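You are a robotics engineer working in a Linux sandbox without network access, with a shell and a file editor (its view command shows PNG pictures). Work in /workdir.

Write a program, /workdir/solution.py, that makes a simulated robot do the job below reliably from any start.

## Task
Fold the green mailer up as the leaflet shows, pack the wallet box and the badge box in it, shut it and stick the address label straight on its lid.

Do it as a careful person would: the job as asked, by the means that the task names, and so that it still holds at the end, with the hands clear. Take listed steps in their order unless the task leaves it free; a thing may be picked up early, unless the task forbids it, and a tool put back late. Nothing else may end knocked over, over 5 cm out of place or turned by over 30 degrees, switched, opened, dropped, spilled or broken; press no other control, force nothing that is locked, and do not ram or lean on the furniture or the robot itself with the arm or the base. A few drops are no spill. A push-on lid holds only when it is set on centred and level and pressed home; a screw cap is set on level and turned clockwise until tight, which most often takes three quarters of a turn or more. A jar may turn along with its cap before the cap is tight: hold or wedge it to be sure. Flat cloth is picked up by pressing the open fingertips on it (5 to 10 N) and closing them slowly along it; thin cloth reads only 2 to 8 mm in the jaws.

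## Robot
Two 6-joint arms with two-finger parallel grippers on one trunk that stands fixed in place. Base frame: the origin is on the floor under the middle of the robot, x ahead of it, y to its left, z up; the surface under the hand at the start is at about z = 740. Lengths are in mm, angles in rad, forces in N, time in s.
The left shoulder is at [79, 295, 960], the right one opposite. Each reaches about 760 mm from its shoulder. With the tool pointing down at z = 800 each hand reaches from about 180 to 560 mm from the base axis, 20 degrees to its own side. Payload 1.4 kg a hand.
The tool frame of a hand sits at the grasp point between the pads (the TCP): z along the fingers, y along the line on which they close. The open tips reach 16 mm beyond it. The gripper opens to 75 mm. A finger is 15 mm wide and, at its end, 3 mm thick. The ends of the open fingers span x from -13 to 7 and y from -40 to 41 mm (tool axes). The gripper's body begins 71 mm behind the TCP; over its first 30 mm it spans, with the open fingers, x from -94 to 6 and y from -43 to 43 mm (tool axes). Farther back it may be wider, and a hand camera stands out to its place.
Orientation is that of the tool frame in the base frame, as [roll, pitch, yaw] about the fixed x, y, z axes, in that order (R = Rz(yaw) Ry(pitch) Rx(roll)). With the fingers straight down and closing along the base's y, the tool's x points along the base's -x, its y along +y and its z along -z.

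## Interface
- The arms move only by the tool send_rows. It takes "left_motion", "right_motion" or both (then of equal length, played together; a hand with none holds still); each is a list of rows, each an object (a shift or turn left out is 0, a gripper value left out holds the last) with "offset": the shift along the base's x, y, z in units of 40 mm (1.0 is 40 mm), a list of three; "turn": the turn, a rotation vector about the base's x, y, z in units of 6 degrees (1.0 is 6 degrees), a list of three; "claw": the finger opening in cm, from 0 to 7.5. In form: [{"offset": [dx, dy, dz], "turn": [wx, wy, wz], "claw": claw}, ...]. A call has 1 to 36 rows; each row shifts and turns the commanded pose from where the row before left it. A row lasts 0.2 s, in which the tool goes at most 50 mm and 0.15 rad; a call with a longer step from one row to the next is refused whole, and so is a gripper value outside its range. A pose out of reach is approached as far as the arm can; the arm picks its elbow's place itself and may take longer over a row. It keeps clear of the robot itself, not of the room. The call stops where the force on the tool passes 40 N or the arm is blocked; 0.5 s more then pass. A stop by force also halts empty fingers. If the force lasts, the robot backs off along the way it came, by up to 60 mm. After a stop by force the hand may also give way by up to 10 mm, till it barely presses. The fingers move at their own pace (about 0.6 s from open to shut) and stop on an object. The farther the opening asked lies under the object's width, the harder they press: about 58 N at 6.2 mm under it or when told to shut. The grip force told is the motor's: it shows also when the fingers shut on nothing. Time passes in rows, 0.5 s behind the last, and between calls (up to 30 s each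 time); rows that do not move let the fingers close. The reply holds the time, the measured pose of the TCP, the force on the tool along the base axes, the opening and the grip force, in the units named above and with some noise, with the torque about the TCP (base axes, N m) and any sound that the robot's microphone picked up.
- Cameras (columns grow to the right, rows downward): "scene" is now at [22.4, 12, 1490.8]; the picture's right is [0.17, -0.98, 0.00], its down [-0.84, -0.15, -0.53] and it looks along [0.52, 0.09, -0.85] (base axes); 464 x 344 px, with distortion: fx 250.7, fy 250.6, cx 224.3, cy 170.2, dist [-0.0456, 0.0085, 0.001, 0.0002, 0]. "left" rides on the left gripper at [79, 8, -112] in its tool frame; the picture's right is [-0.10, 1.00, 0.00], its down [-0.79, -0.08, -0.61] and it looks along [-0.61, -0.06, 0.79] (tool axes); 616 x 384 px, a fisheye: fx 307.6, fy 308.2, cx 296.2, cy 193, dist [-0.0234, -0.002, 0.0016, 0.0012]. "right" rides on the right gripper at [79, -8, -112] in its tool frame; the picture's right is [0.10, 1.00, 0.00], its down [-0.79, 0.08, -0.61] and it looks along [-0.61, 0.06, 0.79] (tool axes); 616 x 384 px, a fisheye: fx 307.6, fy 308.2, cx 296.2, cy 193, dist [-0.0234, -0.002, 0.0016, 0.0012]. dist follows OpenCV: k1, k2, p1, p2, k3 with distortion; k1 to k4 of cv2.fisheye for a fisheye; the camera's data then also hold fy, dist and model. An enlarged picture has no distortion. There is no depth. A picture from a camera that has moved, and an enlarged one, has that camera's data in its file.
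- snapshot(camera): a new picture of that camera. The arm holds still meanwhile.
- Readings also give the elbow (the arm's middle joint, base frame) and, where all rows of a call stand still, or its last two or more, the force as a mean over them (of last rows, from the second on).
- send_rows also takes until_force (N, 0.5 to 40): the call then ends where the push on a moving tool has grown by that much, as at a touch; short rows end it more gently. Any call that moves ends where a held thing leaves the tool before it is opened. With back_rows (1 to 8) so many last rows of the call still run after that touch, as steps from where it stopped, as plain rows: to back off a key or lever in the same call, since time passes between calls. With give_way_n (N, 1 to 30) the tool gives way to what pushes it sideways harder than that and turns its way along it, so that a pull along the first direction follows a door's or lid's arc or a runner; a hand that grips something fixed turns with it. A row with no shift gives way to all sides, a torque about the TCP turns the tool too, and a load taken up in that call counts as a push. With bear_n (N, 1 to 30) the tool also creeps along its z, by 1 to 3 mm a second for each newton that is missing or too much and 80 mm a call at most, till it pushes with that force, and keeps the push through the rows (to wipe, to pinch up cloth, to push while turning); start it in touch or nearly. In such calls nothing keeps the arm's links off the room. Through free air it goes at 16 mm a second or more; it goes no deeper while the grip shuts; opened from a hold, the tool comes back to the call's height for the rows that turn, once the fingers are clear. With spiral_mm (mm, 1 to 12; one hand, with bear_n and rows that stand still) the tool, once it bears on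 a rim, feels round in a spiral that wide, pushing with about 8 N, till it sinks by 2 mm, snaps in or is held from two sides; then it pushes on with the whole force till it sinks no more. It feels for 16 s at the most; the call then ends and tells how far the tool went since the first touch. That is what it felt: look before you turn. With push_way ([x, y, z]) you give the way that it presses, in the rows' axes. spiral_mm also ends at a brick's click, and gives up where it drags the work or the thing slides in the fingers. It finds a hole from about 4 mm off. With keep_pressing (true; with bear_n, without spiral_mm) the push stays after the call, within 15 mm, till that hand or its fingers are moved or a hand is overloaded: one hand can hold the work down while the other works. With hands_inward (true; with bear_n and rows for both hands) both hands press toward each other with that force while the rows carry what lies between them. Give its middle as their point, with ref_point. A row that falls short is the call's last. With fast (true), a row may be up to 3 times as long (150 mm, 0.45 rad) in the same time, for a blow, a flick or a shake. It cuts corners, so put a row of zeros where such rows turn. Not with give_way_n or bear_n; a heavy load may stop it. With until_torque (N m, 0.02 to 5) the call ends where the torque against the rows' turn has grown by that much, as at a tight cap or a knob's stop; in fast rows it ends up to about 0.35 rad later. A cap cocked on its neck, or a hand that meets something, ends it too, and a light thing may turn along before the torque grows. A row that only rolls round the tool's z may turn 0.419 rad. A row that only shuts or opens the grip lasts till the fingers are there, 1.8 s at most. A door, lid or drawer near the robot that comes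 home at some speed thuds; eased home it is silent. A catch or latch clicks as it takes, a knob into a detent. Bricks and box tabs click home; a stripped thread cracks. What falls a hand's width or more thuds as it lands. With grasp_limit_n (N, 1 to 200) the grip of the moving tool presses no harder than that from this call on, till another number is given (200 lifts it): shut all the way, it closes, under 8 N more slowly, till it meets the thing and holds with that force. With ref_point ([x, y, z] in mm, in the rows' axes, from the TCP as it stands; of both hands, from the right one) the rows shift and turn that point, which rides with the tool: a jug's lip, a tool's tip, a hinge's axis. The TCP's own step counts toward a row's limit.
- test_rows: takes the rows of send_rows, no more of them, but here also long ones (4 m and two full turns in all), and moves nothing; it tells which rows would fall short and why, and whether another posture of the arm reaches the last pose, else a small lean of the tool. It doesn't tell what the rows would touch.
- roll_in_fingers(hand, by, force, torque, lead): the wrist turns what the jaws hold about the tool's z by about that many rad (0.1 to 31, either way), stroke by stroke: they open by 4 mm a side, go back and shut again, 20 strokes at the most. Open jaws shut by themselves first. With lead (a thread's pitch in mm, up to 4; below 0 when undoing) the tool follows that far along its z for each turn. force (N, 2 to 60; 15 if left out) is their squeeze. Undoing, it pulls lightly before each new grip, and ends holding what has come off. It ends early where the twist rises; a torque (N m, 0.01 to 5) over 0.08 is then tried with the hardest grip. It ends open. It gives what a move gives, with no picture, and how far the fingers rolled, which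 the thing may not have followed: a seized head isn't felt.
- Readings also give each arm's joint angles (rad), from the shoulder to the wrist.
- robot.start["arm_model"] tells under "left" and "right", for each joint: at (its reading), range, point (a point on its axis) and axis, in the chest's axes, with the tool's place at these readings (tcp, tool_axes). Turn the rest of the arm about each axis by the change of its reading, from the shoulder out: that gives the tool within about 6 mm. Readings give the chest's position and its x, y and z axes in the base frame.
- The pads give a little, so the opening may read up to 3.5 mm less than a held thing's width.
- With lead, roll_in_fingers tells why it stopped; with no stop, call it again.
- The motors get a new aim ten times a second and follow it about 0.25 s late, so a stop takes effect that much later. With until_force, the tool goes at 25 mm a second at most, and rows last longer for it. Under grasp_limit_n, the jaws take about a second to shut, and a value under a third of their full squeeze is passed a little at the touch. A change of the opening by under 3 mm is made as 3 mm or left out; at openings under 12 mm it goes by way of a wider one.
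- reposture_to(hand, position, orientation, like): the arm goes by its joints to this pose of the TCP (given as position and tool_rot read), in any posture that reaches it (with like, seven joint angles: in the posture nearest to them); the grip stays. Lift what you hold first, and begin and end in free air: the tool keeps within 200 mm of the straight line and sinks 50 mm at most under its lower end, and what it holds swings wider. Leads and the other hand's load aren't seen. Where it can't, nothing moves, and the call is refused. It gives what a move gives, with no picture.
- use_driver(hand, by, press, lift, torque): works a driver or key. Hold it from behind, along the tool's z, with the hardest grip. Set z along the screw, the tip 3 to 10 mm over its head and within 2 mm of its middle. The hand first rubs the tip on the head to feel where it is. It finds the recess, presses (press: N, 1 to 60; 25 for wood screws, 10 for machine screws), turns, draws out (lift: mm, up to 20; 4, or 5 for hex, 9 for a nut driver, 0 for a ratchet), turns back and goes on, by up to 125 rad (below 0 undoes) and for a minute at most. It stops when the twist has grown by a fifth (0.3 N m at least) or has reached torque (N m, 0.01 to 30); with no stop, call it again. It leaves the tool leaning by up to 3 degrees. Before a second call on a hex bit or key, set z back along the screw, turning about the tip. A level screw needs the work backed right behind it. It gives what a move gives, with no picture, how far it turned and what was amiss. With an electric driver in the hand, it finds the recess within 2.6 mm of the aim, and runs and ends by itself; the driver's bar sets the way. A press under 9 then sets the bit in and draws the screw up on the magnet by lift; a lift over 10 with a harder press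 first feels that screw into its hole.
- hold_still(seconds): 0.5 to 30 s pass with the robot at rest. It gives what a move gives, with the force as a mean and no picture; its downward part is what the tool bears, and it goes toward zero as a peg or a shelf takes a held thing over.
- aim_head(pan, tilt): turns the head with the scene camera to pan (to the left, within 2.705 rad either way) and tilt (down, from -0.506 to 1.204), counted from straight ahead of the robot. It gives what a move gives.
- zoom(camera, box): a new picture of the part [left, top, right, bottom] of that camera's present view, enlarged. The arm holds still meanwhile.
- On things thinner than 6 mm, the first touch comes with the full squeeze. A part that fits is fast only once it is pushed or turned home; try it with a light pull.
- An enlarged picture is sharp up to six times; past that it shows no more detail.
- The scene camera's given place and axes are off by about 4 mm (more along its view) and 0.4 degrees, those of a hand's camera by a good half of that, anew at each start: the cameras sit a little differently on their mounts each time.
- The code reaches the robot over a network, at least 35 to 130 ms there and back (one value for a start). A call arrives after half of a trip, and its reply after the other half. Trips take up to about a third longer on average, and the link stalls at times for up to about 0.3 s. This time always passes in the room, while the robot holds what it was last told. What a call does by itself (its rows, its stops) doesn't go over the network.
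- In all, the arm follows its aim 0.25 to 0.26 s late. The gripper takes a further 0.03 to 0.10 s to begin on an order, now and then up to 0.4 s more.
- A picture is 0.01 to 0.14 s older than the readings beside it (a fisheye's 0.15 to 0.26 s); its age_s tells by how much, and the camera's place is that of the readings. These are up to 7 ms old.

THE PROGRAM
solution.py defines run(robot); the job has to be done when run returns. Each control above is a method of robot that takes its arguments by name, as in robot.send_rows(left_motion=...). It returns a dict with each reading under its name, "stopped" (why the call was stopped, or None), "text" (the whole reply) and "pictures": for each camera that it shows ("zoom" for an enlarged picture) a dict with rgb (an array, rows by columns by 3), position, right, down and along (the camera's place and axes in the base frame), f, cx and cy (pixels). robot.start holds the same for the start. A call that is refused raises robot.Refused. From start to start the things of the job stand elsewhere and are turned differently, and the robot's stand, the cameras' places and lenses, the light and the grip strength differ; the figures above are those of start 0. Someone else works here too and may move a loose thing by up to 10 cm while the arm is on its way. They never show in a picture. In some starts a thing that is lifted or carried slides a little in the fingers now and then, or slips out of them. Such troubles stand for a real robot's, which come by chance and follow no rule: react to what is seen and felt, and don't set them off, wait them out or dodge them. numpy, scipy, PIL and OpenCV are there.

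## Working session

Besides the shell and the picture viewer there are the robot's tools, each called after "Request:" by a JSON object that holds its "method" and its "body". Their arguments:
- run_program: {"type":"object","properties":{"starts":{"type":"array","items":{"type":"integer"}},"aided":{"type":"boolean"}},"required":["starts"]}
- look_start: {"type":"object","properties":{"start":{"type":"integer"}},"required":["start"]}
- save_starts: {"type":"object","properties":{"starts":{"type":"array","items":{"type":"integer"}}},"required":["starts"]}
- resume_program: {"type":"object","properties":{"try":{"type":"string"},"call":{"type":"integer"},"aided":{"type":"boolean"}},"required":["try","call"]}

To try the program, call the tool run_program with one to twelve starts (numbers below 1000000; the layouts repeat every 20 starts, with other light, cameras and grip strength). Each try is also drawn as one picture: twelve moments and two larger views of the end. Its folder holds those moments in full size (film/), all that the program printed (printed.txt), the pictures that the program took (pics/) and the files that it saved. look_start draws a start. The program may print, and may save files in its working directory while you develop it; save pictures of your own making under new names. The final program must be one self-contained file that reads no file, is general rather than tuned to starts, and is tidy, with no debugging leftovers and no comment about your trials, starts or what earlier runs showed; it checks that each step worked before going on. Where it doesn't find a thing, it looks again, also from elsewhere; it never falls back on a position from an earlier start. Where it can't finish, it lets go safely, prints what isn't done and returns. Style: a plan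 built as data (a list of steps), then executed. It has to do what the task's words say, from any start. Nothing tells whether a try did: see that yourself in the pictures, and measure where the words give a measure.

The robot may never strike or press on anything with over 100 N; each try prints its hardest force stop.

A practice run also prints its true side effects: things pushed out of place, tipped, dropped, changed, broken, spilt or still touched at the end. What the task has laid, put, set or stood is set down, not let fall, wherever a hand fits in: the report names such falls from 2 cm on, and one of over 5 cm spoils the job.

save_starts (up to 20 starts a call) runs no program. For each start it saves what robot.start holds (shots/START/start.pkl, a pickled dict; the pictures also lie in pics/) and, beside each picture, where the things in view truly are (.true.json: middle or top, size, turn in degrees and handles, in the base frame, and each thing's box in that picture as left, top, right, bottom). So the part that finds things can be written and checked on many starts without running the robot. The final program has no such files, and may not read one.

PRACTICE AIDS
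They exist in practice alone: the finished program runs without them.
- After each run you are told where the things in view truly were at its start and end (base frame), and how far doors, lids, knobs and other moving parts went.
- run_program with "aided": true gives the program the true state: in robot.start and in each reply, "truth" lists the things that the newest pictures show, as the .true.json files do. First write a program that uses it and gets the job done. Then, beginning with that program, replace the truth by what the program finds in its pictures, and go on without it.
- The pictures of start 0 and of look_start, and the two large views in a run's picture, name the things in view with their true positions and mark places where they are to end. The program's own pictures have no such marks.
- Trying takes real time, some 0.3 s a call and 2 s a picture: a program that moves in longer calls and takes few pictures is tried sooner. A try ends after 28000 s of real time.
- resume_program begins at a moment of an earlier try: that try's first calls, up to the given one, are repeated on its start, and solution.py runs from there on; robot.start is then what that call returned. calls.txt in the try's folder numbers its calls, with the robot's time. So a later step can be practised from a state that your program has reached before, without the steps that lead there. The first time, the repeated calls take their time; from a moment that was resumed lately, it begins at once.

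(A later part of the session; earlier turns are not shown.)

```bash
cd /workdir; cat dev/f_pack.py dev/x_dev.py dev/e43.py; cat tools/b.sh
```

```text
# ---------------------------------------------------------------- packing

def box_routes(start, stops, goal, tilt=0):
    """Poses of a box on its way through some stops to a goal, where it is tilted, for each way round that it can turn."""
    places = np.array([start[:3, 3], *stops, goal[:3, 3]])
    lengths = np.linalg.norm(np.diff(places, axis=0), axis=1)
    places = np.vstack([places[:1]] + [np.linspace(a, b, int(length / 45) + 2)[1:]
                                       for a, b, length in zip(places, places[1:], lengths)])
    gone = np.r_[0, np.linalg.norm(np.diff(places[:, :2], axis=0), axis=1).cumsum()]
    shares = np.minimum(gone / max(gone[-1] - 150, gone[-1] / 2, 1), 1)
    least = wrap(yaw_of(goal) - yaw_of(start), 180)
    return [pose(places, turn(goal[:3, 0], shares * tilt) @ turn(UP, yaw_of(start) + shares * by))
            for by in (least, least - 180 * np.sign(least))]


def plan_carry(hands, name, routes):
    """The ease of the best grasp and route for a box, and the tool's poses along it."""
    width = GOODS[name][1]
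    rots = np.concatenate([turn((0, 1, 0), face * np.arange(-30, 51, 10)) @ pointing(face=(face, 0, 0)) for face in (1, -1)])
    grasps = hand_on(rots, (0, 0, 5) + 6 * rots[:, :, 2] * (1, 1, 0))
    options = []
    for route in routes:
        paths = route @ grasps[:, None]
        scores = hands.rate("left", np.concatenate([raised(paths[:, :1], 30), paths], 1),
                            [75, 75] + [width + 4] * (len(route) - 1), touched=(name, "front wall", "back wall", "lid"))
        merits = np.minimum(scores, 0.8) - 0.2 * rots[:, 2, 2] - 0.01 * len(options)
        options.append((merits.max(), scores[merits.argmax()], paths[merits.argmax()]))
    return max(options, key=lambda option: option[0])[1:]


def carry_box(hands, name, path):
    """Take a box across its width, carry it low and set it down. If it meets something, put it back."""
    rig, arm, width = hands.rig, hands.arms["left"], GOODS[name][1]

    def check_grip():
        if abs(arm.width - width) > 5:
            raise Trouble(f"the {name} isn't between the fingers")

    grasp = come_over(hands, name, raised(path[0], 30), 75) @ path[0]
    rig.move({"left": [raised(grasp, 22)]}, step=8)
    rig.settle("left", 3, 2)
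    rig.move({"left": [grasp, Mark(grasp, 0, rows=7)]}, step=10, grasp_limit_n=16)
    try:
        check_grip()
        rig.move({"left": list(path[1:-2])}, step=16)
        rig.settle("left", 2, 2)
        check_grip()
        rig.move({"left": [path[-2], Mark(path[-1], force=-1.5 * UP)]}, step=8)
    except Trouble:
        if abs(arm.width - width) < 5:
            gone = np.linalg.norm(path[:, :3, 3] - arm.tool()[:3, 3], axis=1).argmin()
            rig.move({"left": [*path[:gone][::-1], path[0], Mark(path[0], 75, rows=5), raised(path[0], 30)]}, step=12)
        raise
    rig.move({"left": [Mark(path[-1], width + 8, rows=4), raised(path[-1], 20), path[-3]]}, step=8)


def pack(hands, name):
    """Lay a box in the middle of the mailer, on top of what is there."""
    m, start = hands.mailer, hands.things[name].frame
    stops = [start[:3, 3] + 28 * UP] + [m.at("base", *p) for p in ((-215, -20, 32), (-160, -20, 76), (0, -8, 76), (0, 5, 48))]
    score, path = plan_carry(hands, name, box_routes(start, stops, m.place @ pose((0, 13, hands.floor + 7)), 13))
    hands.need(score, f"pack the {name}")
    carry_box(hands, name, path)


# ---------------------------------------------------------------- shutting

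def pinch_lid(hands, side, shapes, other):
    """Hold the upright lid by reaching over its flat wing."""
    way = WAY[side]
    fingers = turn(UP, way * np.arange(-10, 61, 10)) @ (-way, 0, 0)
    grasps = np.concatenate([hand((way * 59, y, CARD / 2), fingers, face * np.cross(fingers, UP))
                             for face in (1, -1) for y in (145, 160, 172)])
    paths = np.stack([shapes[0].frames["lid"] @ grasps @ pose((0, 0, -d)) for d in (95, 45, 0, 0)], 1)
    scores = hands.rate(side, paths, [36, 36, 36, 3], shapes[:1] * 3 + [shapes[-4]], ("lid", f"{side} wing"), other)
    hands.need(scores.max(), "hold the lid")
    outside, _, grasp, _ = paths[scores.argmax()]
    hands.travel(side, outside, 36)
    hands.rig.move({side: [grasp, Mark(grasp, 0, rows=5), Mark(grasp, force=-6 * UP, rows=4)]}, step=12, grasp_limit_n=50)
    return [Mark(grasp, rows=3), Mark(grasp, 36, rows=4), outside]


# The front fingertip's way round the crease of a wing or the flap: outward and forward of the crease, the opening,
# the fold's angle and the push for each 100 mm of crease.
# The flap is folded less far, as it is its spring against the front wall that keeps the lid shut.
TAB_IN = [(37, 10, 10, 20, 2.4), (33, 20, 20, 37, 2.8), (25, 29, 32, 55, 2.6), (14, 35, 42, 73, 2.2), (0, 36, 46, 93, 2)]
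WING_HOME = [(-20, 33, 43, 123, 1.8), (-38, 31, 39, 140, 1.5), (-38, 27, 30, 150, 0), (-38, 65, 72, 100, 0), (30, 65, 72, 90, 0)]
FLAP_HOME = [(-14, 35, 45, 113, 1.8), (-16, 34, 42, 116, 1), (-16, 65, 72, 90, 0), (45, 65, 72, 70, 0)]


def fold_tab(hands, side, tab):
    """Funnel a wing or the flap between the jaws, one finger behind the lid, and squeeze it toward the lid."""
    m, rig, holder = hands.mailer.folded({"lid": min(hands.mailer.angles["lid"], 6)}), hands.rig, OTHER[side]
    _, _, at, out = PANELS[tab]
    start, along, length = m.angles[tab], np.cross(out, UP), 1.5 if tab == "flap" else 0.9
    first = [(*(turn(UP, start) @ (r, -off, 0))[:2], 10, start, 0) for r, off in ((60, 30), (38, 14))]
    moments = np.array(first + [moment for moment in TAB_IN if moment[3] > start + 8]
                       + (FLAP_HOME if tab == "flap" else WING_HOME))
    shapes, widths = [m.folded({tab: angle}) for angle in moments[:, 3]], moments[:, 2]
    places = carry(m.frames["lid"], at + (WAY[side] * 15 * (tab == "flap"), 0, 0) + moments[:, :2] @ (out, UP))
    fingers = turn(UP, np.arange(-45, 46, 7.5)) @ -out
    rots = m.frames["lid"][:3, :3] @ np.concatenate([turn(along, slant) @ pointing(fingers, face * np.cross(fingers, UP))
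                                                     for slant in (0, -12, 12) for face in (1, -1)])
    forward = rots[:, None, :, 1] * np.sign(rots[:, None, :, 1] @ m.way(UP, "lid"))[..., None]
    paths = holding(rots[:, None], TIP, places - forward * widths[:, None] / 2)
    scores = hands.rate(side, paths, widths, shapes, (tab, "lid"))
    best = (np.minimum(scores, 1.1) - np.linspace(0, 0.15, len(scores))).argmax()
    hands.need(scores[best], f"fold the {tab}")
    filled = filling(hands.arms[side], paths[best], 45)
    hands.draw_back(side)
    if tab == "flap":
        leave = pinch_lid(hands, holder, shapes, filled)
    else:
        hold, room = hands.find_hold(holder, [(0, 2), (-20, 2), (20, 2)], shapes, filled)
        hands.need(room, "hold the mailer down")
        hands.press(holder, hold, 11)
        leave = [Mark(hold.tool, rows=2), raised(hold.tool, 25)]
    marks = [Mark(tool, width, shape.way(UP, tab) * push * length, gradual=True)
             for tool, width, shape, push in zip(paths[best], widths, shapes, moments[:, 4])]
    hands.travel(side, marks[0].tool, widths[0])
    rig.follow({side: marks[1:-3]}, slips=2, grasp_limit_n=15)
    rig.move({side: [marks[-3]._replace(rows=4)]}, slips=2)
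    rig.wait(12)
    rig.move({side: [marks[-2]._replace(rows=5), marks[-1]]}, step=10, slips=2)
    hands.mailer = shapes[-1]
    hands.draw_back(side)
    rig.move({holder: leave}, step=15)


def side_holds(mailer, side, outward=80):
    """Poses in which the open fingertips stand on the top of a side wall, clear of the lid's way."""
    way = WAY[side]
    return np.array([holding(mailer.place[:3, :3] @ turn((0, 1, 0), way * lean) @ pointing(face=(-way, 0, 0)),
                             (7, 0, 16), mailer.at("base", way * outward, 0, WALL + 5 * np.tan(np.radians(lean))))
                     for lean in (15, 22, 30)])


# The jaws astride the lid's front edge: the angles of lid and flap, the hand's tilt, the opening, and the two pushes.
LID_OVER = [(15, 75, 0, 75, 1.5, 0), (30, 75, 0, 75, 2, 0), (45, 75, 0, 75, 2.3, 0), (60, 75, -5, 75, 2.5, 0),
            (72, 65, -5, 75, 3, 0), (84, 55, -5, 75, 3.5, 0), (66, 65, -5, 75, 0, 0), (48, 75, -5, 75, 0, 0)]
LID_IN = [(52, 90, 5, 56, 1, 1), (54, 117, 18, 35, 2.4, 2.4), (58, 117, 23, 35, 2.6, 2.4), (63, 117, 28, 35, 2.6, 2.4),
          (69, 117, 32, 35, 2.6, 2.4), (74, 100, 16, 50, 2.6, 0), (80, 92, 5, 75, 3, 0), (87, 90, 3, 75, 3, 0)]


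def plan_lid(hands, side, moments):
    m, way, holder = hands.mailer, WAY[side], OTHER[side]
    moments = np.array([(m.angles["lid"], m.angles["flap"], 0, 75, 0, 0)] * 3 + moments)
    shapes, widths = [m.folded({"lid": lid, "flap": flap}) for lid, flap in moments[:, :2]], moments[:, 3]
    offs, lifts = np.r_[8, 8, 2, np.zeros(len(moments) - 3)], np.r_[50, np.zeros(len(moments) - 1)]
    paths = []
    for x in (0, 20):
        places = np.array([shape.at("lid", way * x, 180, -off) + lift * UP for shape, off, lift in zip(shapes, offs, lifts)])
        for lean in range(0, 51, 10):
            for face in (1, -1):
                rots = m.place[:3, :3] @ turn((1, 0, 0), moments[:, 2]) @ turn((0, 1, 0), way * lean) @ pointing(face=(face, 0, 0))
                back = rots[:, :, 1] * np.sign(rots[:, :, 1] @ m.way((0, 1, 0)))[:, None]
                paths.append(holding(rots, TIP, places - back * widths[:, None] / 2 - 5.5 * np.sin(np.radians(lean)) * rots[:, :, 2]))
    paths, holds, options = np.array(paths), side_holds(m, holder), []
    rooms = hands.rate(holder, np.stack([raised(holds, 25), holds, holds, holds], 1), 50, [m, *shapes[2::len(shapes) // 3][:3]],
                       (*closed_side(holder), f"{holder} wing", "lid"))
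    for index, (hold, room) in enumerate(zip(holds, rooms)):
        scores = hands.rate(side, paths, widths, shapes, ("lid", "flap"), filling(hands.arms[holder], hold, 50))
        best = (np.minimum(scores, 1) - np.linspace(0, 0.1, len(scores))).argmax()
        options.append((min(scores[best], room, 0.9), -index, paths[best]))
    score, index, path = max(options, key=lambda option: option[:2])
    marks = [Mark(tool, width, on_lid * shape.way(UP, "lid") + on_flap * shape.way(UP, "flap"), gradual=True)
             for tool, shape, (_, _, _, width, on_lid, on_flap) in zip(path, shapes, moments)]
    return score, side, -index, marks


def astride_lid(hands, moments):
    """Hold the mailer by a side wall and set the other hand astride the lid's edge. Gives that hand and its marks."""
    score, side, index, marks = max((plan_lid(hands, side, moments) for side in SIDES), key=lambda option: option[0])
    hands.need(score, "lower the lid")
    holder = OTHER[side]
    hands.draw_back(side)
    for outward in (78, 74, 70):
        hands.press(holder, Mark(side_holds(hands.mailer, holder, outward)[index], 50), 15)
        if hands.arms[holder].miss()[2] < 4:
            break
        hands.let_go(holder, 45)
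    hands.travel(side, marks[0].tool, 75)
    hands.rig.settle(side, 2.5, 2)
    hands.rig.move({side: marks[1:3]}, step=10)
    return side, marks[3:]


def bend_lid(hands):
    """Bend the lid down with its flap outside the front wall, so that it comes to rest with the flap just above that."""
    m = hands.mailer
    side, marks = astride_lid(hands, [moment for moment in LID_OVER if moment[0] > min(m.angles["lid"] + 5, 47)])
    hands.rig.move({side: marks[:-2]}, step=8)
    hands.rig.wait(10)
    hands.rig.move({side: [*marks[-2:], raised(marks[-1].tool, 50)]}, step=10)
    hands.mailer = m.folded({"lid": 51, "left wing": 89, "right wing": 89})


def tuck_lid(hands):
    """Lower the lid with one fingertip while the other holds the flap in, so that it passes inside the front wall."""
    side, marks = astride_lid(hands, LID_IN)
    hands.rig.move({side: marks[:2]}, step=5, slips=2, grasp_limit_n=12)
    hands.rig.follow({side: marks[1:-3]}, every_way=True, slips=2)
    hands.rig.move({side: [*marks[-3:], marks[-1]._replace(force=-14 * UP, rows=6)]}, step=6, slips=2)
    hands.rig.wait(10)
    hands.mailer = hands.mailer.folded({"lid": 80, "flap": 95})


def press_lid(hands):
    """Press the lid home near its front edge, which wedges its flap behind the front wall."""
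    m = hands.mailer
    shut = m.folded({"lid": 90, "flap": 90})
    rots = ROTATIONS[ROTATIONS[:, 2, 2] < -0.8]
    paths = np.stack([hand_on(rots, place) for place in (m.at("lid", 0, 185, 0) + 20 * UP, shut.at("lid", 0, 185, 0))], 1)
    merits = {side: np.minimum(hands.rate(side, paths, 0, [m, shut], ("lid", "flap")), 1) - 2 * rots[:, 2, 2] for side in SIDES}
    side = max(SIDES, key=lambda side: merits[side].max())
    above, down = paths[merits[side].argmax()]
    hands.need(merits[side].max() + 2 * down[2, 2], "press the lid home")
    force = min(22, strongest(hands.arms[side], down))
    hands.travel(side, above)
    hands.rig.move({side: [Mark(down, force=-2 * UP, rows=4), Mark(down, force=-force * UP, rows=4)]}, step=8)
    hands.rig.wait(10)
    hands.rig.move({side: [Mark(down, rows=10), Mark(raised(down, 10), rows=10), raised(down, 40)]}, step=8)
    hands.mailer, hands.floor = shut, WALL

FINE=[False]
_move=Rig.move
def _logged(rig,paths,step=30.0,slips=0,**o):
    o['slips']=slips
    fr=sys._getframe(1); tag=fr.f_code.co_name
    n=len(next(iter(paths.values())))
    groups=[{s:p[i:i+1] for s,p in paths.items()} for i in range(n)] if FINE[0] and tag not in('travel','press','let_go') else [paths]
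    for g in groups:
        try: _move(rig,g,step,**o)
        finally:
            for s in g:
                if tag not in('travel','let_go','press') or np.linalg.norm(rig.arms[s].miss())>9: brief(rig,s,tag)
Rig.move=_logged
_last=['']
def brief(rig,side,tag):
    a=rig.arms[side]; F=inv(HANDS[0].mailer.place) if HANDS else np.eye(4); R=F[:3,:3]; I=lambda v:','.join(str(int(round(x))) for x in v)
    now=set(re.sub(r'\.\d','',rig.robot.angles()).replace(', ',',').replace('] ',']').split()); d=' '.join(sorted(now-set(_last[0]))); _last[0]=now
    log(rig.robot.calls,tag[:5],side[0],I(carry(F,a.tip())),'m'+I(R@a.miss()),'f'+I(R@a.push()),f'w{a.width:.0f}',d)
import re
HANDS=[]
_need=Hands.need
def need(h,score,what):
    if type(h) is Hands: log('  need',what,round(float(score),2))
    _need(h,score,what)
Hands.need=need
TN={n:n for n in PANELS}|{'flap':'tuck flap','left wing':'left lid wing','right wing':'right lid wing'}
short=lambda n:''.join(w[0] for w in n.split()).upper()
PICS=[]
_best=Fit.best
def best(f,shifts):
    r=_best(f,shifts); PICS.append((f.view,r[0],r[1])); return r
Fit.best=best
def seen(h,tag,c0,m=None):
    R=h.rig.robot; t=R.truth
    tr={n:t[TN[n]]['now'] for n in PANELS if 'now' in t.get(TN[n],{}) and t[TN[n]]['call']>c0}
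    m=t.get('green mailer',{})
    old=getattr(h,'_ang',{}); h._ang=dict(h.mailer.angles)
    log(tag,' '.join(f"{short(n)}={a:.0f}"+(f"({tr[n]:.0f})" if n in tr and abs(tr[n]-a)>3 else '' if n in tr else '?') for n,a in h.mailer.angles.items() if abs(a-old.get(n,0))>3 or abs(tr.get(n,a)-a)>10),h.mailer.place[:2,3].round(),round(yaw_of(h.mailer.place)),m.get('centre'),m.get('yaw'),'fit',','.join(f'{p[1]*1000:.0f}' for p in PICS))
    if PICS:
        v=PICS[-1][0]; v.mailer=(h.mailer.place,h.mailer.angles); keep(v,f'{R.calls:03d}{tag}')
    PICS.clear()
def wrap_look(f,tag):
    def g(h,*a):
        c0=h.rig.robot.calls
        try: f(h,*a)
        finally: seen(h,tag,c0)
    return g
look=wrap_look(look,'SEEN'); look_at_lid=wrap_look(look_at_lid,'LID')
def off(h,name,place,per=180):
    t=h.rig.robot.truth.get(name)
    log('AT',name,place[:2,3].round(),round(yaw_of(place)),t and (place[:2,3]-t['centre'][:2]).round(),t and round(wrap(yaw_of(place)-t['yaw'],per),1),t and t['tilt'])
_fb=find_box
def find_box(h,n): _fb(h,n); off(h,n,h.things[n].frame)
_fl=find_label
def find_label(h): _fl(h); off(h,'address label',h.label,360)
_co=come_over
def come_over(h,n,tool,claw):
    if type(h) is not Hands: return _co(h,n,tool,claw)
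    c=h.rig.robot.calls; _l=h.rig.look
    def lk(cam): v=_l(cam); keep(v,f'{c:03d}over'); return v
    h.rig.look=lk
    try: d=_co(h,n,tool,claw)
    finally: del h.rig.look
    log('  over',gap(h.things[n].frame,d@h.things[n].frame)*[1,1,1,57,57,57]); return d
_drag=drag
def drag(h,goal):
    if type(h) is Hands: log('  DRAG to',goal[:2,3].round(),round(yaw_of(goal)))
    _drag(h,goal)
_attempt=attempt
STOP=[None]; PLAN=[]
def attempt(h,step):
    R=h.rig.robot
    if STOP[0] and STOP[0] in step.what: raise Trouble('STOP')
    if h.mailer is not None: HANDS[:]=[h]; h.left_groups=len(PLAN); save(f'{R.calls:03d}',rig=h.rig,hands=h)
    log('==',R.calls,step.what,f"t{R.last.get('clock',0):.0f} cpu{time.process_time():.0f}")
    ok=_attempt(h,step)
    if step.what.startswith('find'): log('edges',h.near,h.left,'leaflet',h.things['leaflet'].frame[:2,3],round(yaw_of(h.things['leaflet'].frame))); keep(h.rig.scene,'scene')
    if 'pack' in step.what or 'label' in step.what:
        n='address label' if 'label' in step.what else step.act[1]; t=R.truth.get(n); M=R.truth.get('green mailer')
        if t and M: log('  IN',n,carry(inv(flat(*M['centre'][:2],M['yaw'])),t['centre']),wrap(t['yaw']-M['yaw'],180),t['tilt'],t['foot_top_z'])
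    return ok
def print(*a): log('PRINT',*a); sys.stdout.write(' '.join(map(str,a))[:150]+'\n')
def go(robot,path=None,stop=None,fine=False):
    STOP[0]=stop; FINE[0]=fine; PLAN[:]=make_plan()
    h=resume(robot,path) if path else Hands(Rig(Spy(robot)))
    if path: del PLAN[:-h.left_groups]
    try: execute(h,PLAN); print('DONE')
    except (Trouble,robot.Refused) as t: h.clear(); print('STOPPED',t)
    except Exception as e: log(traceback.format_exc()); print('CRASH',repr(e))
    h.left_groups=len(PLAN); save(f'{h.rig.robot.calls:03d}x',rig=h.rig,hands=h)
    if PLAN: away(h)
def store(h,name): save(name,rig=h.rig,hands=h)
def resume(robot,path):
    d=restore(robot,path); rig=d['rig']
    for s,a in rig.arms.items():
        if not hasattr(a,'wanted'):
            j=a.chain(np.zeros(6))[1]; a.shoulder=np.r_[j[0,:2],j[1,2]]; a.wanted=np.zeros(3); a.claw=a.width
    for s,a in rig.arms.items(): a.adrift=getattr(a,'adrift',False); a.posture=list(robot.start[s+'_joint angles'])
    if not hasattr(rig,'head_error'):
        P=inv(rig.scene_error)@rig.scene.pose; rig.scene.told=P; rig.scene.camera='scene'; rig.head_error=inv(P)@rig.scene.pose; rig.pan=0
    h=d.get('hands') or Hands(rig,Mailer(d['blank'])); HANDS[:]=[h]
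    h.latched=getattr(h,'latched',set(n for s in SIDES if h.mailer.angles[s+' outer wall']>80 for n in (*closed_side(s),'front wall','back wall'))); h.mailer=h.mailer.folded(dict.fromkeys(h.latched,89)); h.room=AMPLE; h.pinch=getattr(h,'pinch',None); h.floor=getattr(h,'floor',CARD); h.near=getattr(h,'near',290); h.left=getattr(h,'left',594)
    h.things={n:Solid(s.name,s.frame,s.outline,s.low,s.high) for n,s in h.things.items()}; h.mailer=Mailer(h.mailer.place,h.mailer.angles)
    return h
def true_things(h):
    t=h.rig.robot.truth
    for n in ('wallet box','badge box','label feeder'):
        if n in t: x=t[n]; h.things[n]=block(n,flat(*x['centre'][:2],x['yaw']),x['size'])
def shot(h,name,side=None,pts=None):
    m=h.mailer; pts=carry(m.place,[(-110,-70,0),(-110,70,90),(110,70,0),(110,-70,90)] if pts is None else pts)
    keep(h.rig.zoom(h.rig.scene,pts),name+'_s'); log('  shot',name,h.rig.robot.angles())
    if side: keep(h.rig.look(side),name+'_h')
def variant():
    import fcntl
    with open('/workdir/dev/variant.txt','r+') as f:
        fcntl.flock(f,fcntl.LOCK_EX); w=f.read().split(); f.seek(0); f.truncate(); f.write(' '.join(w[1:] or w))
    log('VARIANT',w[0]); return w[0]
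def away(h):
    h.rig.robot.aim_head(pan=2.5,tilt=-0.4)
_wm=wall_marks
WAYS=[]
def wall_marks(way,path,*a):
    WAYS[:]=[way,path]; return _wm(way,path,*a)
_mv=Rig.move
def mv(rig,paths,*a,**k):
    if sys._getframe(1).f_code.co_name!='go': return _mv(rig,paths,*a,**k)
    (side,marks),=paths.items(); way,path=WAYS
    cuts=[i+1 for i,p in enumerate(path) if p in CUTS or i==len(path)-1]
    for i,j in zip([0]+cuts,cuts):
        _mv(rig,{side:marks[i:j]},*a,**k); tell(HANDS[0],side,way,path[j-1])
Rig.move=mv
CUTS=[]
def tell(h,side,way,tag):
    a=h.arms[side]; T=a.tool(); p=carry(T,TIP+(0,way.inner*a.width/2,0))-way.foot; R=h.rig.robot; f=a.push()
    an=[R.truth[n]['now'] for n in side_walls(side)]; c=np.radians(np.cumsum(an)); L=np.array([59.2,6.8,59.7])
    g=lambda n:'%.0f'%R.truth[n]['now'] if R.truth[n]['call']==R.calls else '?'
    log('T',str(tag).replace(' ','')[:22],'in %.0f,%.0f'%(p@way.out,p[2]-5.5*abs(T[2,0])),'w%.1f'%a.width,'f%.0f,%.0f'%(-f[2],-f@way.out),
        *[g(n) for n in side_walls(side)],'tab %.1f,%.1f'%(L@np.cos(c),1.5+L@np.sin(c)) if c[2]>4.4 else '',g('front wall'),bw(R))
def run(robot):
    exec(open('/workdir/dev/variant.txt').read(),globals())
    go(robot,CK,STOPAT)

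def bw(R):
    M=R.truth['green mailer']; F=inv(flat(*M['centre'][:2],M['yaw'],M['centre'][2]-1))
    for n in ('back wall','lid','tuck flap','left lid wing','right lid wing'):
        t=R.truth.get(n)
        if t and t['call']==R.calls:
            p=carry(F,t['centre']); return '%.0f'%(t['now'] if n=='back wall' else np.degrees(np.arctan2(p[2]-1.5,p[1]-51.5)))+n[0]
    return '?'
_boe=bear_on_ears
def bear_on_ears(h,side):
    if type(h) is not Hands: return _boe(h,side)
    FINE[0]=True; _b=brief
    def b(rig,s,tag): _b(rig,s,tag); log('T  ears',rig.robot.truth['front wall']['now'],bw(rig.robot),'w%.0f'%rig.arms[s].width,rig.robot.truth['green mailer']['centre'],carry(inv(h.mailer.place),rig.arms[s].tip()).round())
    globals()['brief']=b
    try: _boe(h,side)
    finally: FINE[0]=False; globals()['brief']=_b
#!/bin/bash
/workdir/tools/build.sh a_core.py b_blank.py c_model.py c_sight.py c_things.py d_hands.py d_look.py e_fold.py e_move.py f_pack.py g_label.py h_plan.py dbg.py x_dev.py "$@"
```

```bash
cd /workdir; cat dev/d_look.py; sed -n '/^class Rig/,$p' dev/a_core.py; cat dev/dbg.py
```

```text
# ---------------------------------------------------------------- looking

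def without_arms(hands, view):
    """A view with the arms marked as hiding what lies behind them, and with the trunk before the table left out."""
    if hands.near is not None:
        for x, y in product((0, 60, 120), range(-600, 600, 60)):
            tile = block("tile", flat(hands.near - 32 - x, y, 0), (60, 60, 0)).corners()
            if carry(inv(view.pose), tile)[:, 2].min() > 10:
                hide(view, tile)
    for arm in hands.arms.values():
        points = balls(arm, arm.tool(), arm.width)
        hide(view, np.vstack([points, points[-7:-2] + 45 * UP]), np.r_[RADII, RADII[-7:-2]] * 1.15 + 4)
    return view


def lookout(hands, side, target, heading, steep, distance, width=0.0):
    """A pose in which a hand's camera looks at a target along about a heading and downward by so many degrees."""
    arm, tools = hands.arms[side], []
    toward = unit((arm.shoulder - target) * (1, 1, 0))
    for shift, extra in ((0, 0), (40, 0), (0, 10), (80, 0), (40, 15), (120, 0), (80, 25)):
        rot = turn(UP, heading) @ turn((0, 1, 0), steep + extra + 24 - 90) @ pointing()
        sight = turn(UP, heading) @ turn((0, 1, 0), steep + extra) @ (distance, 0, 0)
        tool = holding(rot, arm.mount[:3, 3], target + shift * toward - sight)
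        tools.append(raised(tool, max(0, TABLE + 60 - carry(tool, TIP)[2])))
    scores = ease(arm, np.array(tools), width, [], other=hands.filled(OTHER[side]))
    for solid in hands.solids():
        scores = np.minimum(scores, (solid.distance(balls(arm, np.array(tools), width)) - RADII).min(1) / 40)
    return tools[(scores > 0.7).argmax()] if scores.max() > 0.7 else None


def bearing(arm, point):
    return np.degrees(np.arctan2(*(point - arm.shoulder)[1::-1]))


def views(hands):
    """Pictures of the table: from the head, turned this way and that, and then from each hand."""
    for pan in (0, 0.3, -0.3):
        hands.rig.aim_head(pan)
        yield without_arms(hands, hands.rig.look("scene"))
    for side, arm in hands.arms.items():
        target = np.array([430, 230 * arm.sign, TABLE])
        tool = lookout(hands, side, target, bearing(arm, target), 70, 380)
        if tool is not None:
            hands.travel(side, tool)
            yield without_arms(hands, hands.rig.look(side))
            hands.draw_back(side)


def search(hands, name, finder):
    """What a finder makes of the first picture in which it finds something."""
    for view in views(hands):
        found = finder(view)
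        if found is not None:
            hands.draw_back()
            hands.rig.aim_head(0)
            return found
    raise Trouble(f"the {name} isn't to be seen")


def on_table(hands, right=-650):
    """Marks the cells of the table, up to some y on the right, that are within reach."""
    return (np.abs(XS - hands.near - 260) < 280) * ((YS < hands.left + 20) & (YS > right))[:, None]


def close_look(hands, view, solid, tint, margin=12):
    """The pose of a thing of some tint from an enlarged picture, or None if it isn't about where the solid is."""
    close = without_arms(hands, hands.rig.zoom(view, solid.corners(), margin))
    corners = carry(inv(solid.frame), solid.corners())
    place, share = match(close, Tints(close).votes(tint), corners, solid.frame)
    return place if share > 0.4 else None


def find_label(hands):
    def finder(view):
        place, score = spot_label(view, on_table(hands))
        return close_look(hands, view, block("label", place, LABEL), "white") if score > 0.3 else None

    hands.label = search(hands, "label", finder)
    hands.things["feeder"] = block("feeder", hands.label @ pose((0, 40, -FEEDER[2])), np.add(FEEDER, (14, 14, 0)))
    hands.things["label"] = block("label", hands.label, np.add(LABEL, (10, 10, 4)), low=-6)


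def find_box(hands, name):
    def finder(view):
        if "feeder" in hands.things:
            hide(view, block("feeder", hands.things["feeder"].frame, np.add(FEEDER, 16)).corners())
        place, score = spot_box(view, name, on_table(hands, -450))
        return close_look(hands, view, block(name, place, GOODS[name]), COLOURS[name]) if score > 0.3 else None

    hands.things[name] = block(name, search(hands, name, finder), GOODS[name])


def find_boxes(hands):
    for name in GOODS:
        find_box(hands, name)


def come_over(hands, name, tool, claw):
    """Bring the left hand over a box and see that this still lies where it did."""
    hands.travel("left", tool, claw)
    view, box = without_arms(hands, hands.rig.look("left")), hands.things[name]
    place, share = match(view, Tints(view).votes(COLOURS[name]), carry(inv(box.frame), box.corners()), box.frame)
    if share < 0.15 or np.linalg.norm(carry(place @ inv(box.frame), box.corners()) - box.corners(), axis=1).max() > 14:
        raise Trouble(f"the {name} isn't where it was")
    return place @ inv(box.frame)


def find_blank(hands):
    """Find the flat blank, the edges of the table and the leaflet."""
    def finder(view):
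        place = spot_blank(view)
        if place is not None:
            hands.near, hands.left = table_edges(view)
            leaflet = spot_leaflet(view, place)[0]
            hands.things["leaflet"] = block("leaflet", leaflet, (430, 120, 290))
        return place

    hands.mailer = Mailer(search(hands, "green mailer", finder))


def fixed_creases(hands, shape):
    """The creases that needn't be looked at: the latched ones, and those that a lowered lid hides."""
    return hands.latched | ({"flap", "left wing", "right wing"} if shape.angles["lid"] > 45 else set())


def look(hands, before=None, unsure=()):
    """See where the mailer lies and how it is folded: as expected, as before, or otherwise at the creases named."""
    expected = hands.mailer
    shapes = [expected]
    if before is not None and before.angles != expected.angles:
        shapes.append(before.folded({name: expected.angles[name] for name in hands.latched}))
    corners = np.vstack([solid.corners() for shape in shapes + [expected.folded({name: angle}) for name in unsure for angle in (0, 45, 90)]
                         for solid in shape.solids()])

    def finder(view, margin=35, shifts=tuple(product((-60, 0, 60), (-60, 0, 60), (-0.3, 0, 0.3)))):
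        close = hands.rig.zoom(view, corners, margin)
        misfit, mailer = min((Fit(close, shape, unsure, fixed_creases(hands, shape)).best(shifts) for shape in shapes),
                             key=lambda fit: fit[0])
        return mailer if misfit < (0.06 if mailer.angles["lid"] > 45 and len(shifts) > 1 else 0.03) else None

    hands.mailer = finder(hands.rig.scene, 8, [(0, 0, 0)]) or search(hands, "green mailer", finder)


def look_at_lid(hands):
    """From above a lid that is ajar looks shut, so look at it from the side."""
    m, fits = hands.mailer, []
    shapes = [m.folded({"lid": lid, "flap": flap}) for lid, flap in ((50, min(m.angles["flap"], 80)), (80, 95))]
    corners = np.vstack([solid.corners() for lid in (30, 90) for solid in m.folded({"lid": lid}).solids()])
    for swing, side in product((10, 30, 50), SIDES):
        heading = yaw_of(m.place) + 90 + (90 - swing) * WAY[side]
        tool = lookout(hands, side, m.at("base", 0, 0, WALL + 25), heading, 18, 250)
        if tool is not None:
            hands.travel(side, tool)
            close = hands.rig.zoom(hands.rig.look(side), corners)
            fits += [Fit(close, shape, ("lid",), set(PANELS) - {"lid"}).best([(0, 0, 0)]) for shape in shapes]
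            hands.draw_back(side)
            misfit, seen = min(fits, key=lambda fit: fit[0])
            if misfit < 0.02 + 0.005 * len(fits):
                lid = min(seen.angles["lid"], 90)
                hands.mailer = m.folded({"lid": lid, "flap": shapes[int(lid > 61)].angles["flap"]})
                return
    raise Trouble("the lid can't be made out")


def look_for_box(hands, name):
    """See whether a box lies in the mailer, or else where it does lie."""
    m, size = hands.mailer, GOODS[name]
    if m.angles["left outer wall"] > 80:
        mouth = block("mouth", m.place, (146, 98, WALL), WALL).corners()
        close = hands.rig.zoom(hands.rig.scene, mouth, 25)
        hide(close, mouth)
        if (getattr(Tints(close), COLOURS[name]) * close.hidden).sum() / close.hidden.sum() > 0.3 * size[0] * size[1] / (146 * 98):
            hands.floor += size[2]
            del hands.things[name]
            return
    find_box(hands, name)


def look_for_label(hands):
    """See whether the label lies on the lid, or else where it does lie."""
    if hands.pinch is None:
        place = close_look(hands, hands.rig.scene, block("label", hands.mailer.place @ ON_LID, LABEL), "white", 25)
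        if place is None:
            find_label(hands)
        else:
            hands.label = place


# Each sighting: how far the camera is swung round the blank, how steeply it looks down, and from how far.
TOUR = ((0, 62, 270), (-70, 55, 230), (-35, 85, 240), (35, 45, 230), (80, 70, 230), (30, 88, 210), (0, 45, 200))


def calibrate(hands):
    """Look at the flat blank from many sides, to learn where the hands and the cameras truly are."""
    rig = hands.rig
    scene = rig.look("scene")
    close = rig.zoom(scene, carry(hands.mailer.place, rim(OUTLINE)[0]))
    from_head = sight_blank(close, hands.mailer.place, 2)
    if from_head is None:
        raise Trouble("the outline of the blank can't be made out")
    calibration = Calibration(rig, level(close.pose @ inv(from_head[0])))
    for side, arm in rig.arms.items():
        middle, count = carry(calibration.blank, (0, 40, 0)), 0
        for swing, steep, distance in TOUR:
            tool = lookout(hands, side, middle, bearing(arm, middle) + swing * arm.sign, steep, distance)
            if tool is not None:
                hands.travel(side, tool)
                count += calibration.add(side, rig.look(side))
        hands.draw_back(side)
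        if count < 3:
            raise Trouble(f"the {side} hand's camera doesn't see enough of the blank")
    hands.mailer = Mailer(calibration.blank)
    rig.head_error = inv(scene.told) @ calibration.blank @ from_head[0] @ inv(close.pose) @ scene.pose
    rig.look("scene")
class Rig:
    """Moves the arms along true poses and takes pictures."""

    def __init__(self, robot):
        self.robot = robot
        self.arms = {side: Arm(robot.start, side) for side in SIDES}
        self.heard = ""
        self.head_error, self.pan = np.eye(4), None

    def note(self, reply):
        for arm in self.arms.values():
            if arm.side + "_position" in reply:
                arm.read(reply)
        self.heard += "".join(line for line in reply["text"].lower().splitlines() if "click" in line)
        return reply

    def rows_for(self, paths, step):
        """The rows for some paths; and for each row, the mark it heads for and what the arms are told by then."""
        rows, states, heading_for = {side: [] for side in paths}, {side: [] for side in paths}, []
        for index, marks in enumerate(zip(*paths.values())):
            legs = [(self.arms[side], mark) for side, mark in zip(paths, marks)]
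            shifts = [gap(arm.aim @ pose(TIP), mark.tool @ pose(TIP)) for arm, mark in legs]
            count = max(max(np.linalg.norm(d[:3]) / step, np.linalg.norm(d[3:]) / min(0.11, step / 150), mark.rows)
                        for d, (_, mark) in zip(shifts, legs))
            shares = np.linspace(0, 1, int(np.ceil(count)) + 1)[1:]
            heading_for += [index] * len(shares)
            for d, (arm, mark) in zip(shifts, legs):
                tip, force, claw = arm.aim @ pose(TIP), arm.wanted, arm.claw
                for share in shares:
                    row = arm.row(nudged(tip, d * share) @ pose(-TIP), force + (mark.force - force) * share)
                    if mark.claw is not None:
                        arm.claw = claw + (mark.claw - claw) * (share if mark.gradual else 1)
                        row["claw"] = arm.claw / 10
                    rows[arm.side].append(row)
                    states[arm.side].append((arm.command, arm.aim, arm.aim_q, arm.wanted))
        return rows, heading_for, states

    def move(self, paths, step=30.0, slips=0, **options):
        """Take each named hand through its marks, at most step mm a row; the hands reach their marks together.

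        A call ends where something slides out of the jaws; so many slips are part of the move, which then goes on.
        It also goes on after rows that fall short by little."""
        paths = {side: [mark if isinstance(mark, Mark) else Mark(mark) for mark in path]
                 for side, path in paths.items()}
        for side, path in paths.items():
            if self.arms[side].solve(np.array([mark.tool for mark in path]))[1].min() < -0.25:
                raise Trouble(f"the {side} hand can't reach that far")
        rows, heading_for, states = self.rows_for(paths, step)
        sent = shortfall = 0
        while sent < len(heading_for):
            motions = {side + "_motion": rows[side][sent:sent + 36] for side in rows}
            reply = self.note(self.robot.send_rows(**motions, **options))
            if reply["stopped"]:
                holds = {side: Mark(arm.aim, force=arm.wanted, rows=4) for side, arm in self.arms.items()}
                for arm in self.arms.values():
                    arm.command, arm.adrift = arm.reading, True
                    arm.read(reply)
                    arm.restart()
                slip = re.search(r"row (\d+).*left the tool", reply["stopped"])
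                if not (slip and slips):
                    raise Trouble("a move was " + reply["stopped"])
                rest = {side: path[heading_for[sent + int(slip[1]) - 1]:] for side, path in paths.items()}
                waiting = {side: [hold] * len(next(iter(rest.values()))) for side, hold in holds.items()}
                return self.move(waiting | rest, step, slips - 1, **options)
            short = re.search(r"out of reach.*?row (\d+).*short by ([\d.]+) mm and ([\d.]+) rad", reply["text"])
            sent += int(short[1]) if short else 36
            shortfall += 2 + float(short[2]) + 100 * float(short[3]) if short else 0
            for arm in (self.arms[side] for side in paths if short):
                arm.adrift = True
                if shortfall > 30:
                    arm.command, arm.aim, arm.aim_q, arm.wanted = states[arm.side][sent - 1]
                    arm.read(reply)
            if shortfall > 30:
                raise Trouble("a move went " + short[0])

    def follow(self, paths, step=9.0, every_way=False, **options):
        """Push through marks against a load, harder or softer than they say as a hand trails or leads."""
        more = {side: np.zeros(3) for side in paths}
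        for marks in zip(*paths.values()):
            ways = [np.asarray(mark.force) / (np.linalg.norm(mark.force) + 1e-9) for mark in marks]
            heeded = [np.eye(3) if every_way else np.outer(way, way) for way in ways]
            for _ in range(4):
                self.move({side: [mark._replace(force=mark.force + heed @ more[side])]
                           for side, mark, heed in zip(paths, marks, heeded)}, step, **options)
                trails = [heed @ self.arms[side].miss() for side, heed in zip(paths, heeded)]
                for side, heed, trail in zip(paths, heeded, trails):
                    more[side] = heed @ more[side] + 0.13 * trail
                    more[side] /= max(1, np.linalg.norm(more[side]) / 4)
                if max(np.linalg.norm(trail) if every_way else trail @ way for trail, way in zip(trails, ways)) < 4:
                    break

    def anchor(self, side):
        """In free air: a stop leaves the commanded pose unknown, so name one."""
        arm = self.arms[side]
        try:
            reply = self.robot.reposture_to(
                hand=side, position=arm.reading[:3, 3].tolist(), like=arm.posture,
                orientation=Rotation.from_matrix(arm.reading[:3, :3]).as_euler("xyz").tolist())
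        except self.robot.Refused:
            return
        arm.command, arm.adrift = arm.reading, False
        self.note(reply)
        arm.restart()

    def wait(self, seconds):
        self.note(self.robot.hold_still(seconds=seconds))

    def settle(self, side, within=1.2, tries=3):
        """In free air: bring the fingertips closer to their aim."""
        arm = self.arms[side]
        for _ in range(tries):
            if np.linalg.norm(arm.miss()) < within:
                break
            short = arm.aim_q - arm.true_joints(arm.q, arm.slack, arm.errors)
            turn_back = (np.abs(short) > np.radians(0.12)) & (short * arm.way <= 0)
            arm.way[turn_back] = np.sign(short[turn_back]) * 0.8
            arm.load = np.where(turn_back, 0, arm.load + short * (short * arm.way > 0))
            self.move({side: [arm.aim]})

    def aim_head(self, pan):
        if pan != self.pan:
            self.note(self.robot.aim_head(pan=pan, tilt=1.05))
            self.pan = pan

    def look(self, camera):
        view = View(self.note(self.robot.snapshot(camera=camera))["pictures"][camera])
        view.camera, view.told = camera, view.pose
        if camera == "scene":
            view.pose, self.scene = view.pose @ self.head_error, view
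        else:
            view.pose = self.arms[camera].tool() @ self.arms[camera].lens()
        return view

    def zoom(self, view, points, margin=6):
        """An enlarged picture of the part of a view that holds the points."""
        at, size = view.project(points), np.array(view.rgb.shape[1::-1], float)
        low, high = at.min(0) - margin, at.max(0) + margin
        half = size * np.clip(((high - low) / size).max(), 1 / 6, 1) / 2
        middle = np.clip((low + high) / 2, half, size - half)
        reply = self.robot.zoom(camera=view.camera, box=np.r_[middle - half, middle + half].tolist())
        close = View(reply["pictures"]["zoom"])
        close.pose = view.pose @ inv(view.told) @ close.pose
        return close


# ---------------------------------------------------------------- development only
import sys, pickle, time, traceback
np.set_printoptions(precision=1, suppress=True, linewidth=200)
LOG = open('log.txt', 'w', buffering=1)
def log(*a):
    LOG.write(' '.join(map(str, a)) + '\n')
class Spy:
    def __init__(s, robot, calls=0):
        s._r = robot; s.start = robot.start; s.Refused = robot.Refused; s.calls = calls; s.truth = {}; s.last = {}
        s.eat(robot.start)
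    def eat(s, r):
        for t in r.get('truth') or []: s.truth[t['name'].replace('green mailer ', '')] = dict(t, call=s.calls)
        s.last = r
    def __getattr__(s, name):
        f = getattr(s._r, name)
        def g(**kw):
            r = f(**kw); s.calls += 1; s.eat(r)
            extra = [l for l in r['text'].split('\n') if any(w in l for w in ('sound', 'heard', 'click', 'reach', 'stopped', 'thud', 'left the'))]
            if extra: log('   !', s.calls, extra)
            return r
        return g
    def angles(s):
        short = lambda n: ''.join(w[0] for w in n.split()).upper() if n != 'left outer wall' or True else n
        out = ' '.join(f"{short(n)}={t['now']:.1f}" for n, t in sorted(s.truth.items()) if 'now' in t and t['call'] == s.calls and abs(t['now']) > 0.3)
        m = s.truth.get('green mailer')
        return out + (f" M={m['centre']} {m['yaw']} t{m['tilt']}" if m else '')
def state(rig, side, tag='', frame=None):
    a = rig.arms[side]; F = np.eye(4) if frame is None else inv(frame); R = F[:3, :3]
    log(f'[{rig.robot.calls}]', tag, side[0], 'tip', carry(F, a.tip()), 'miss', R @ a.miss(), 'push', R @ a.push(), f'w{a.width:.0f}', rig.robot.angles())
import types
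_m = types.ModuleType('sol'); sys.modules['sol'] = _m
def _register():
    for k, v in list(globals().items()):
        if isinstance(v, type) and v.__module__ in (__name__, 'sol', 'builtins') and k not in ('Spy',) and not k.startswith('_'):
            try: v.__module__ = 'sol'; setattr(_m, k, v)
            except TypeError: pass
def save(name, **things):
    _register()
    rig = things['rig']; robot = rig.robot; rig.robot = None
    pickle.dump(dict(things, calls=robot.calls), open(name + '.pkl', 'wb')); rig.robot = robot
def restore(robot, path):
    _register()
    d = pickle.load(open('/workdir/runs/' + path + '.pkl', 'rb'))
    d['rig'].robot = Spy(robot, d['calls'])
    return d
def keep(view, name):
    cv2.imwrite(name + '.png', view.rgb[:, :, ::-1])
    pickle.dump({k: v for k, v in view.__dict__.items()}, open(name + '.view', 'wb'))
```

```bash
cd /workdir; cat tools/build.sh; cat dev/variant.txt; for s in 212 210 202 205; do echo "-- $s"; grep -n "^==" runs/100_start$s/log.txt | sed -n '9,30p' | tr '\n' ';' | cut -c1-900; echo; done; for s in 206 215 218 211 214 216; do echo "-- $s"; grep "^==" runs/100_start$s/log.txt | grep -A30 "fold the flap" | head -12| tr '\n' ';' | cut -c1-600; echo; done
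```

```text
#!/bin/bash
cd /workdir/dev; cat "$@" > ../solution.py; cd ..; python3 -m py_compile solution.py && date
CK,STOPAT='091_start5/258','crease the right'
CUTS=[WALL_DOWN[-1],WALL_UP[0]]
-- 212
124:== 177 fold the left front ear in t0 cpu88;131:== 187 fold the left back ear in t0 cpu97;138:== 197 fold the right front ear in t0 cpu106;145:== 207 fold the right back ear in t0 cpu116;168:== 231 crease the left inner wall t0 cpu134;199:== 266 close the left side t0 cpu143;242:== 316 close the left side t0 cpu205;255:== 342 close the left side t0 cpu226;282:== 381 close the left side t0 cpu261;

-- 210
133:== 193 fold the left front ear in t0 cpu80;140:== 204 fold the left back ear in t0 cpu89;147:== 214 fold the right front ear in t0 cpu100;154:== 224 fold the right back ear in t0 cpu108;182:== 256 crease the left inner wall t0 cpu128;202:== 278 crease the left inner wall t0 cpu137;222:== 300 close the left side t0 cpu147;254:== 342 close the left side t0 cpu184;285:== 383 close the left side t0 cpu221;305:== 412 close the left side t0 cpu241;

-- 202
138:== 182 stand the front wall up t0 cpu84;145:== 193 stand the front wall up t0 cpu96;152:== 204 fold the left front ear in t0 cpu106;191:== 242 fold the left front ear in t0 cpu131;198:== 252 fold the left back ear in t0 cpu141;224:== 280 fold the left back ear in t0 cpu157;231:== 290 fold the right front ear in t0 cpu166;239:== 300 fold the right back ear in t0 cpu176;263:== 325 crease the left inner wall t0 cpu191;289:== 354 close the left side t0 cpu200;332:== 398 close the left side t0 cpu236;361:== 437 close the left side t0 cpu274;390:== 476 close the left side t0 cpu309;

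-- 205
145:== 193 stand the front wall up t0 cpu94;168:== 218 fold the left front ear in t0 cpu115;175:== 228 fold the left back ear in t0 cpu123;182:== 238 fold the right front ear in t0 cpu131;189:== 249 fold the right back ear in t0 cpu140;196:== 259 crease the left inner wall t0 cpu149;214:== 279 close the left side t0 cpu157;246:== 313 crease the right inner wall t0 cpu187;266:== 335 crease the right inner wall t0 cpu193;283:== 354 close the right side t0 cpu200;308:== 388 close the right side t0 cpu224;326:== 414 close the right side t0 cpu233;344:== 440 close the right side t0 cpu247;

-- 206
== 375 fold the flap t0 cpu218;== 407 fold the flap t0 cpu225;== 426 fold the left wing t0 cpu229;== 444 fold the right wing t0 cpu234;== 476 lower the lid t0 cpu242;== 521 lower the lid t1786 cpu247;== 562 lower the lid t1864 cpu253;== 605 lower the lid t1943 cpu258;

-- 215
== 380 fold the flap t0 cpu207;== 407 fold the flap t0 cpu211;== 430 fold the left wing t0 cpu215;== 448 fold the right wing t0 cpu219;== 471 lower the lid t0 cpu228;== 515 lower the lid t1767 cpu240;== 558 press the lid home t1876 cpu264;== 572 press the lid home t1923 cpu278;== 590 press the lid home t1985 cpu299;== 604 press the lid home t2032 cpu314;

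-- 218
== 426 fold the flap t0 cpu263;== 446 fold the left wing t0 cpu267;== 464 fold the right wing t0 cpu272;== 489 lower the lid t0 cpu281;== 544 lower the lid t1842 cpu292;== 585 press the lid home t1947 cpu315;== 603 press the lid home t2013 cpu335;== 617 press the lid home t2064 cpu350;== 635 lower the lid t2131 cpu371;== 667 lower the lid t2206 cpu384;

-- 211
== 364 fold the flap t0 cpu196;== 388 fold the flap t0 cpu201;== 412 fold the flap t0 cpu205;== 435 fold the flap t0 cpu210;== 456 fold the left wing t0 cpu214;== 474 fold the right wing t0 cpu219;== 492 lower the lid t0 cpu223;== 539 lower the lid t1859 cpu236;== 578 press the lid home t1962 cpu253;== 608 lay the label on the lid t2074 cpu289;== 634 smooth the label down t0 cpu293;== 644 lower the lid t2172 cpu311;

-- 214
== 396 fold the flap t0 cpu216;== 417 fold the left wing t0 cpu221;== 435 fold the right wing t0 cpu225;== 453 fold the flap t0 cpu230;== 467 fold the right wing t0 cpu235;== 487 lower the lid t0 cpu243;== 545 lower the lid t1787 cpu254;== 579 press the lid home t1868 cpu267;== 589 press the lid home t1905 cpu277;== 599 press the lid home t1942 cpu287;== 609 press the lid home t1978 cpu297;

-- 216
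== 380 fold the flap t0 cpu194;== 402 fold the left wing t0 cpu199;== 420 fold the right wing t0 cpu204;== 447 fold the flap t0 cpu212;== 463 fold the right wing t0 cpu216;== 485 lower the lid t0 cpu224;== 525 press the lid home t1814 cpu235;== 539 press the lid home t1864 cpu249;== 549 lower the lid t1901 cpu259;== 590 lower the lid t1991 cpu272;== 637 press the lid home t2101 cpu291;== 647 lower the lid t2139 cpu301;
```

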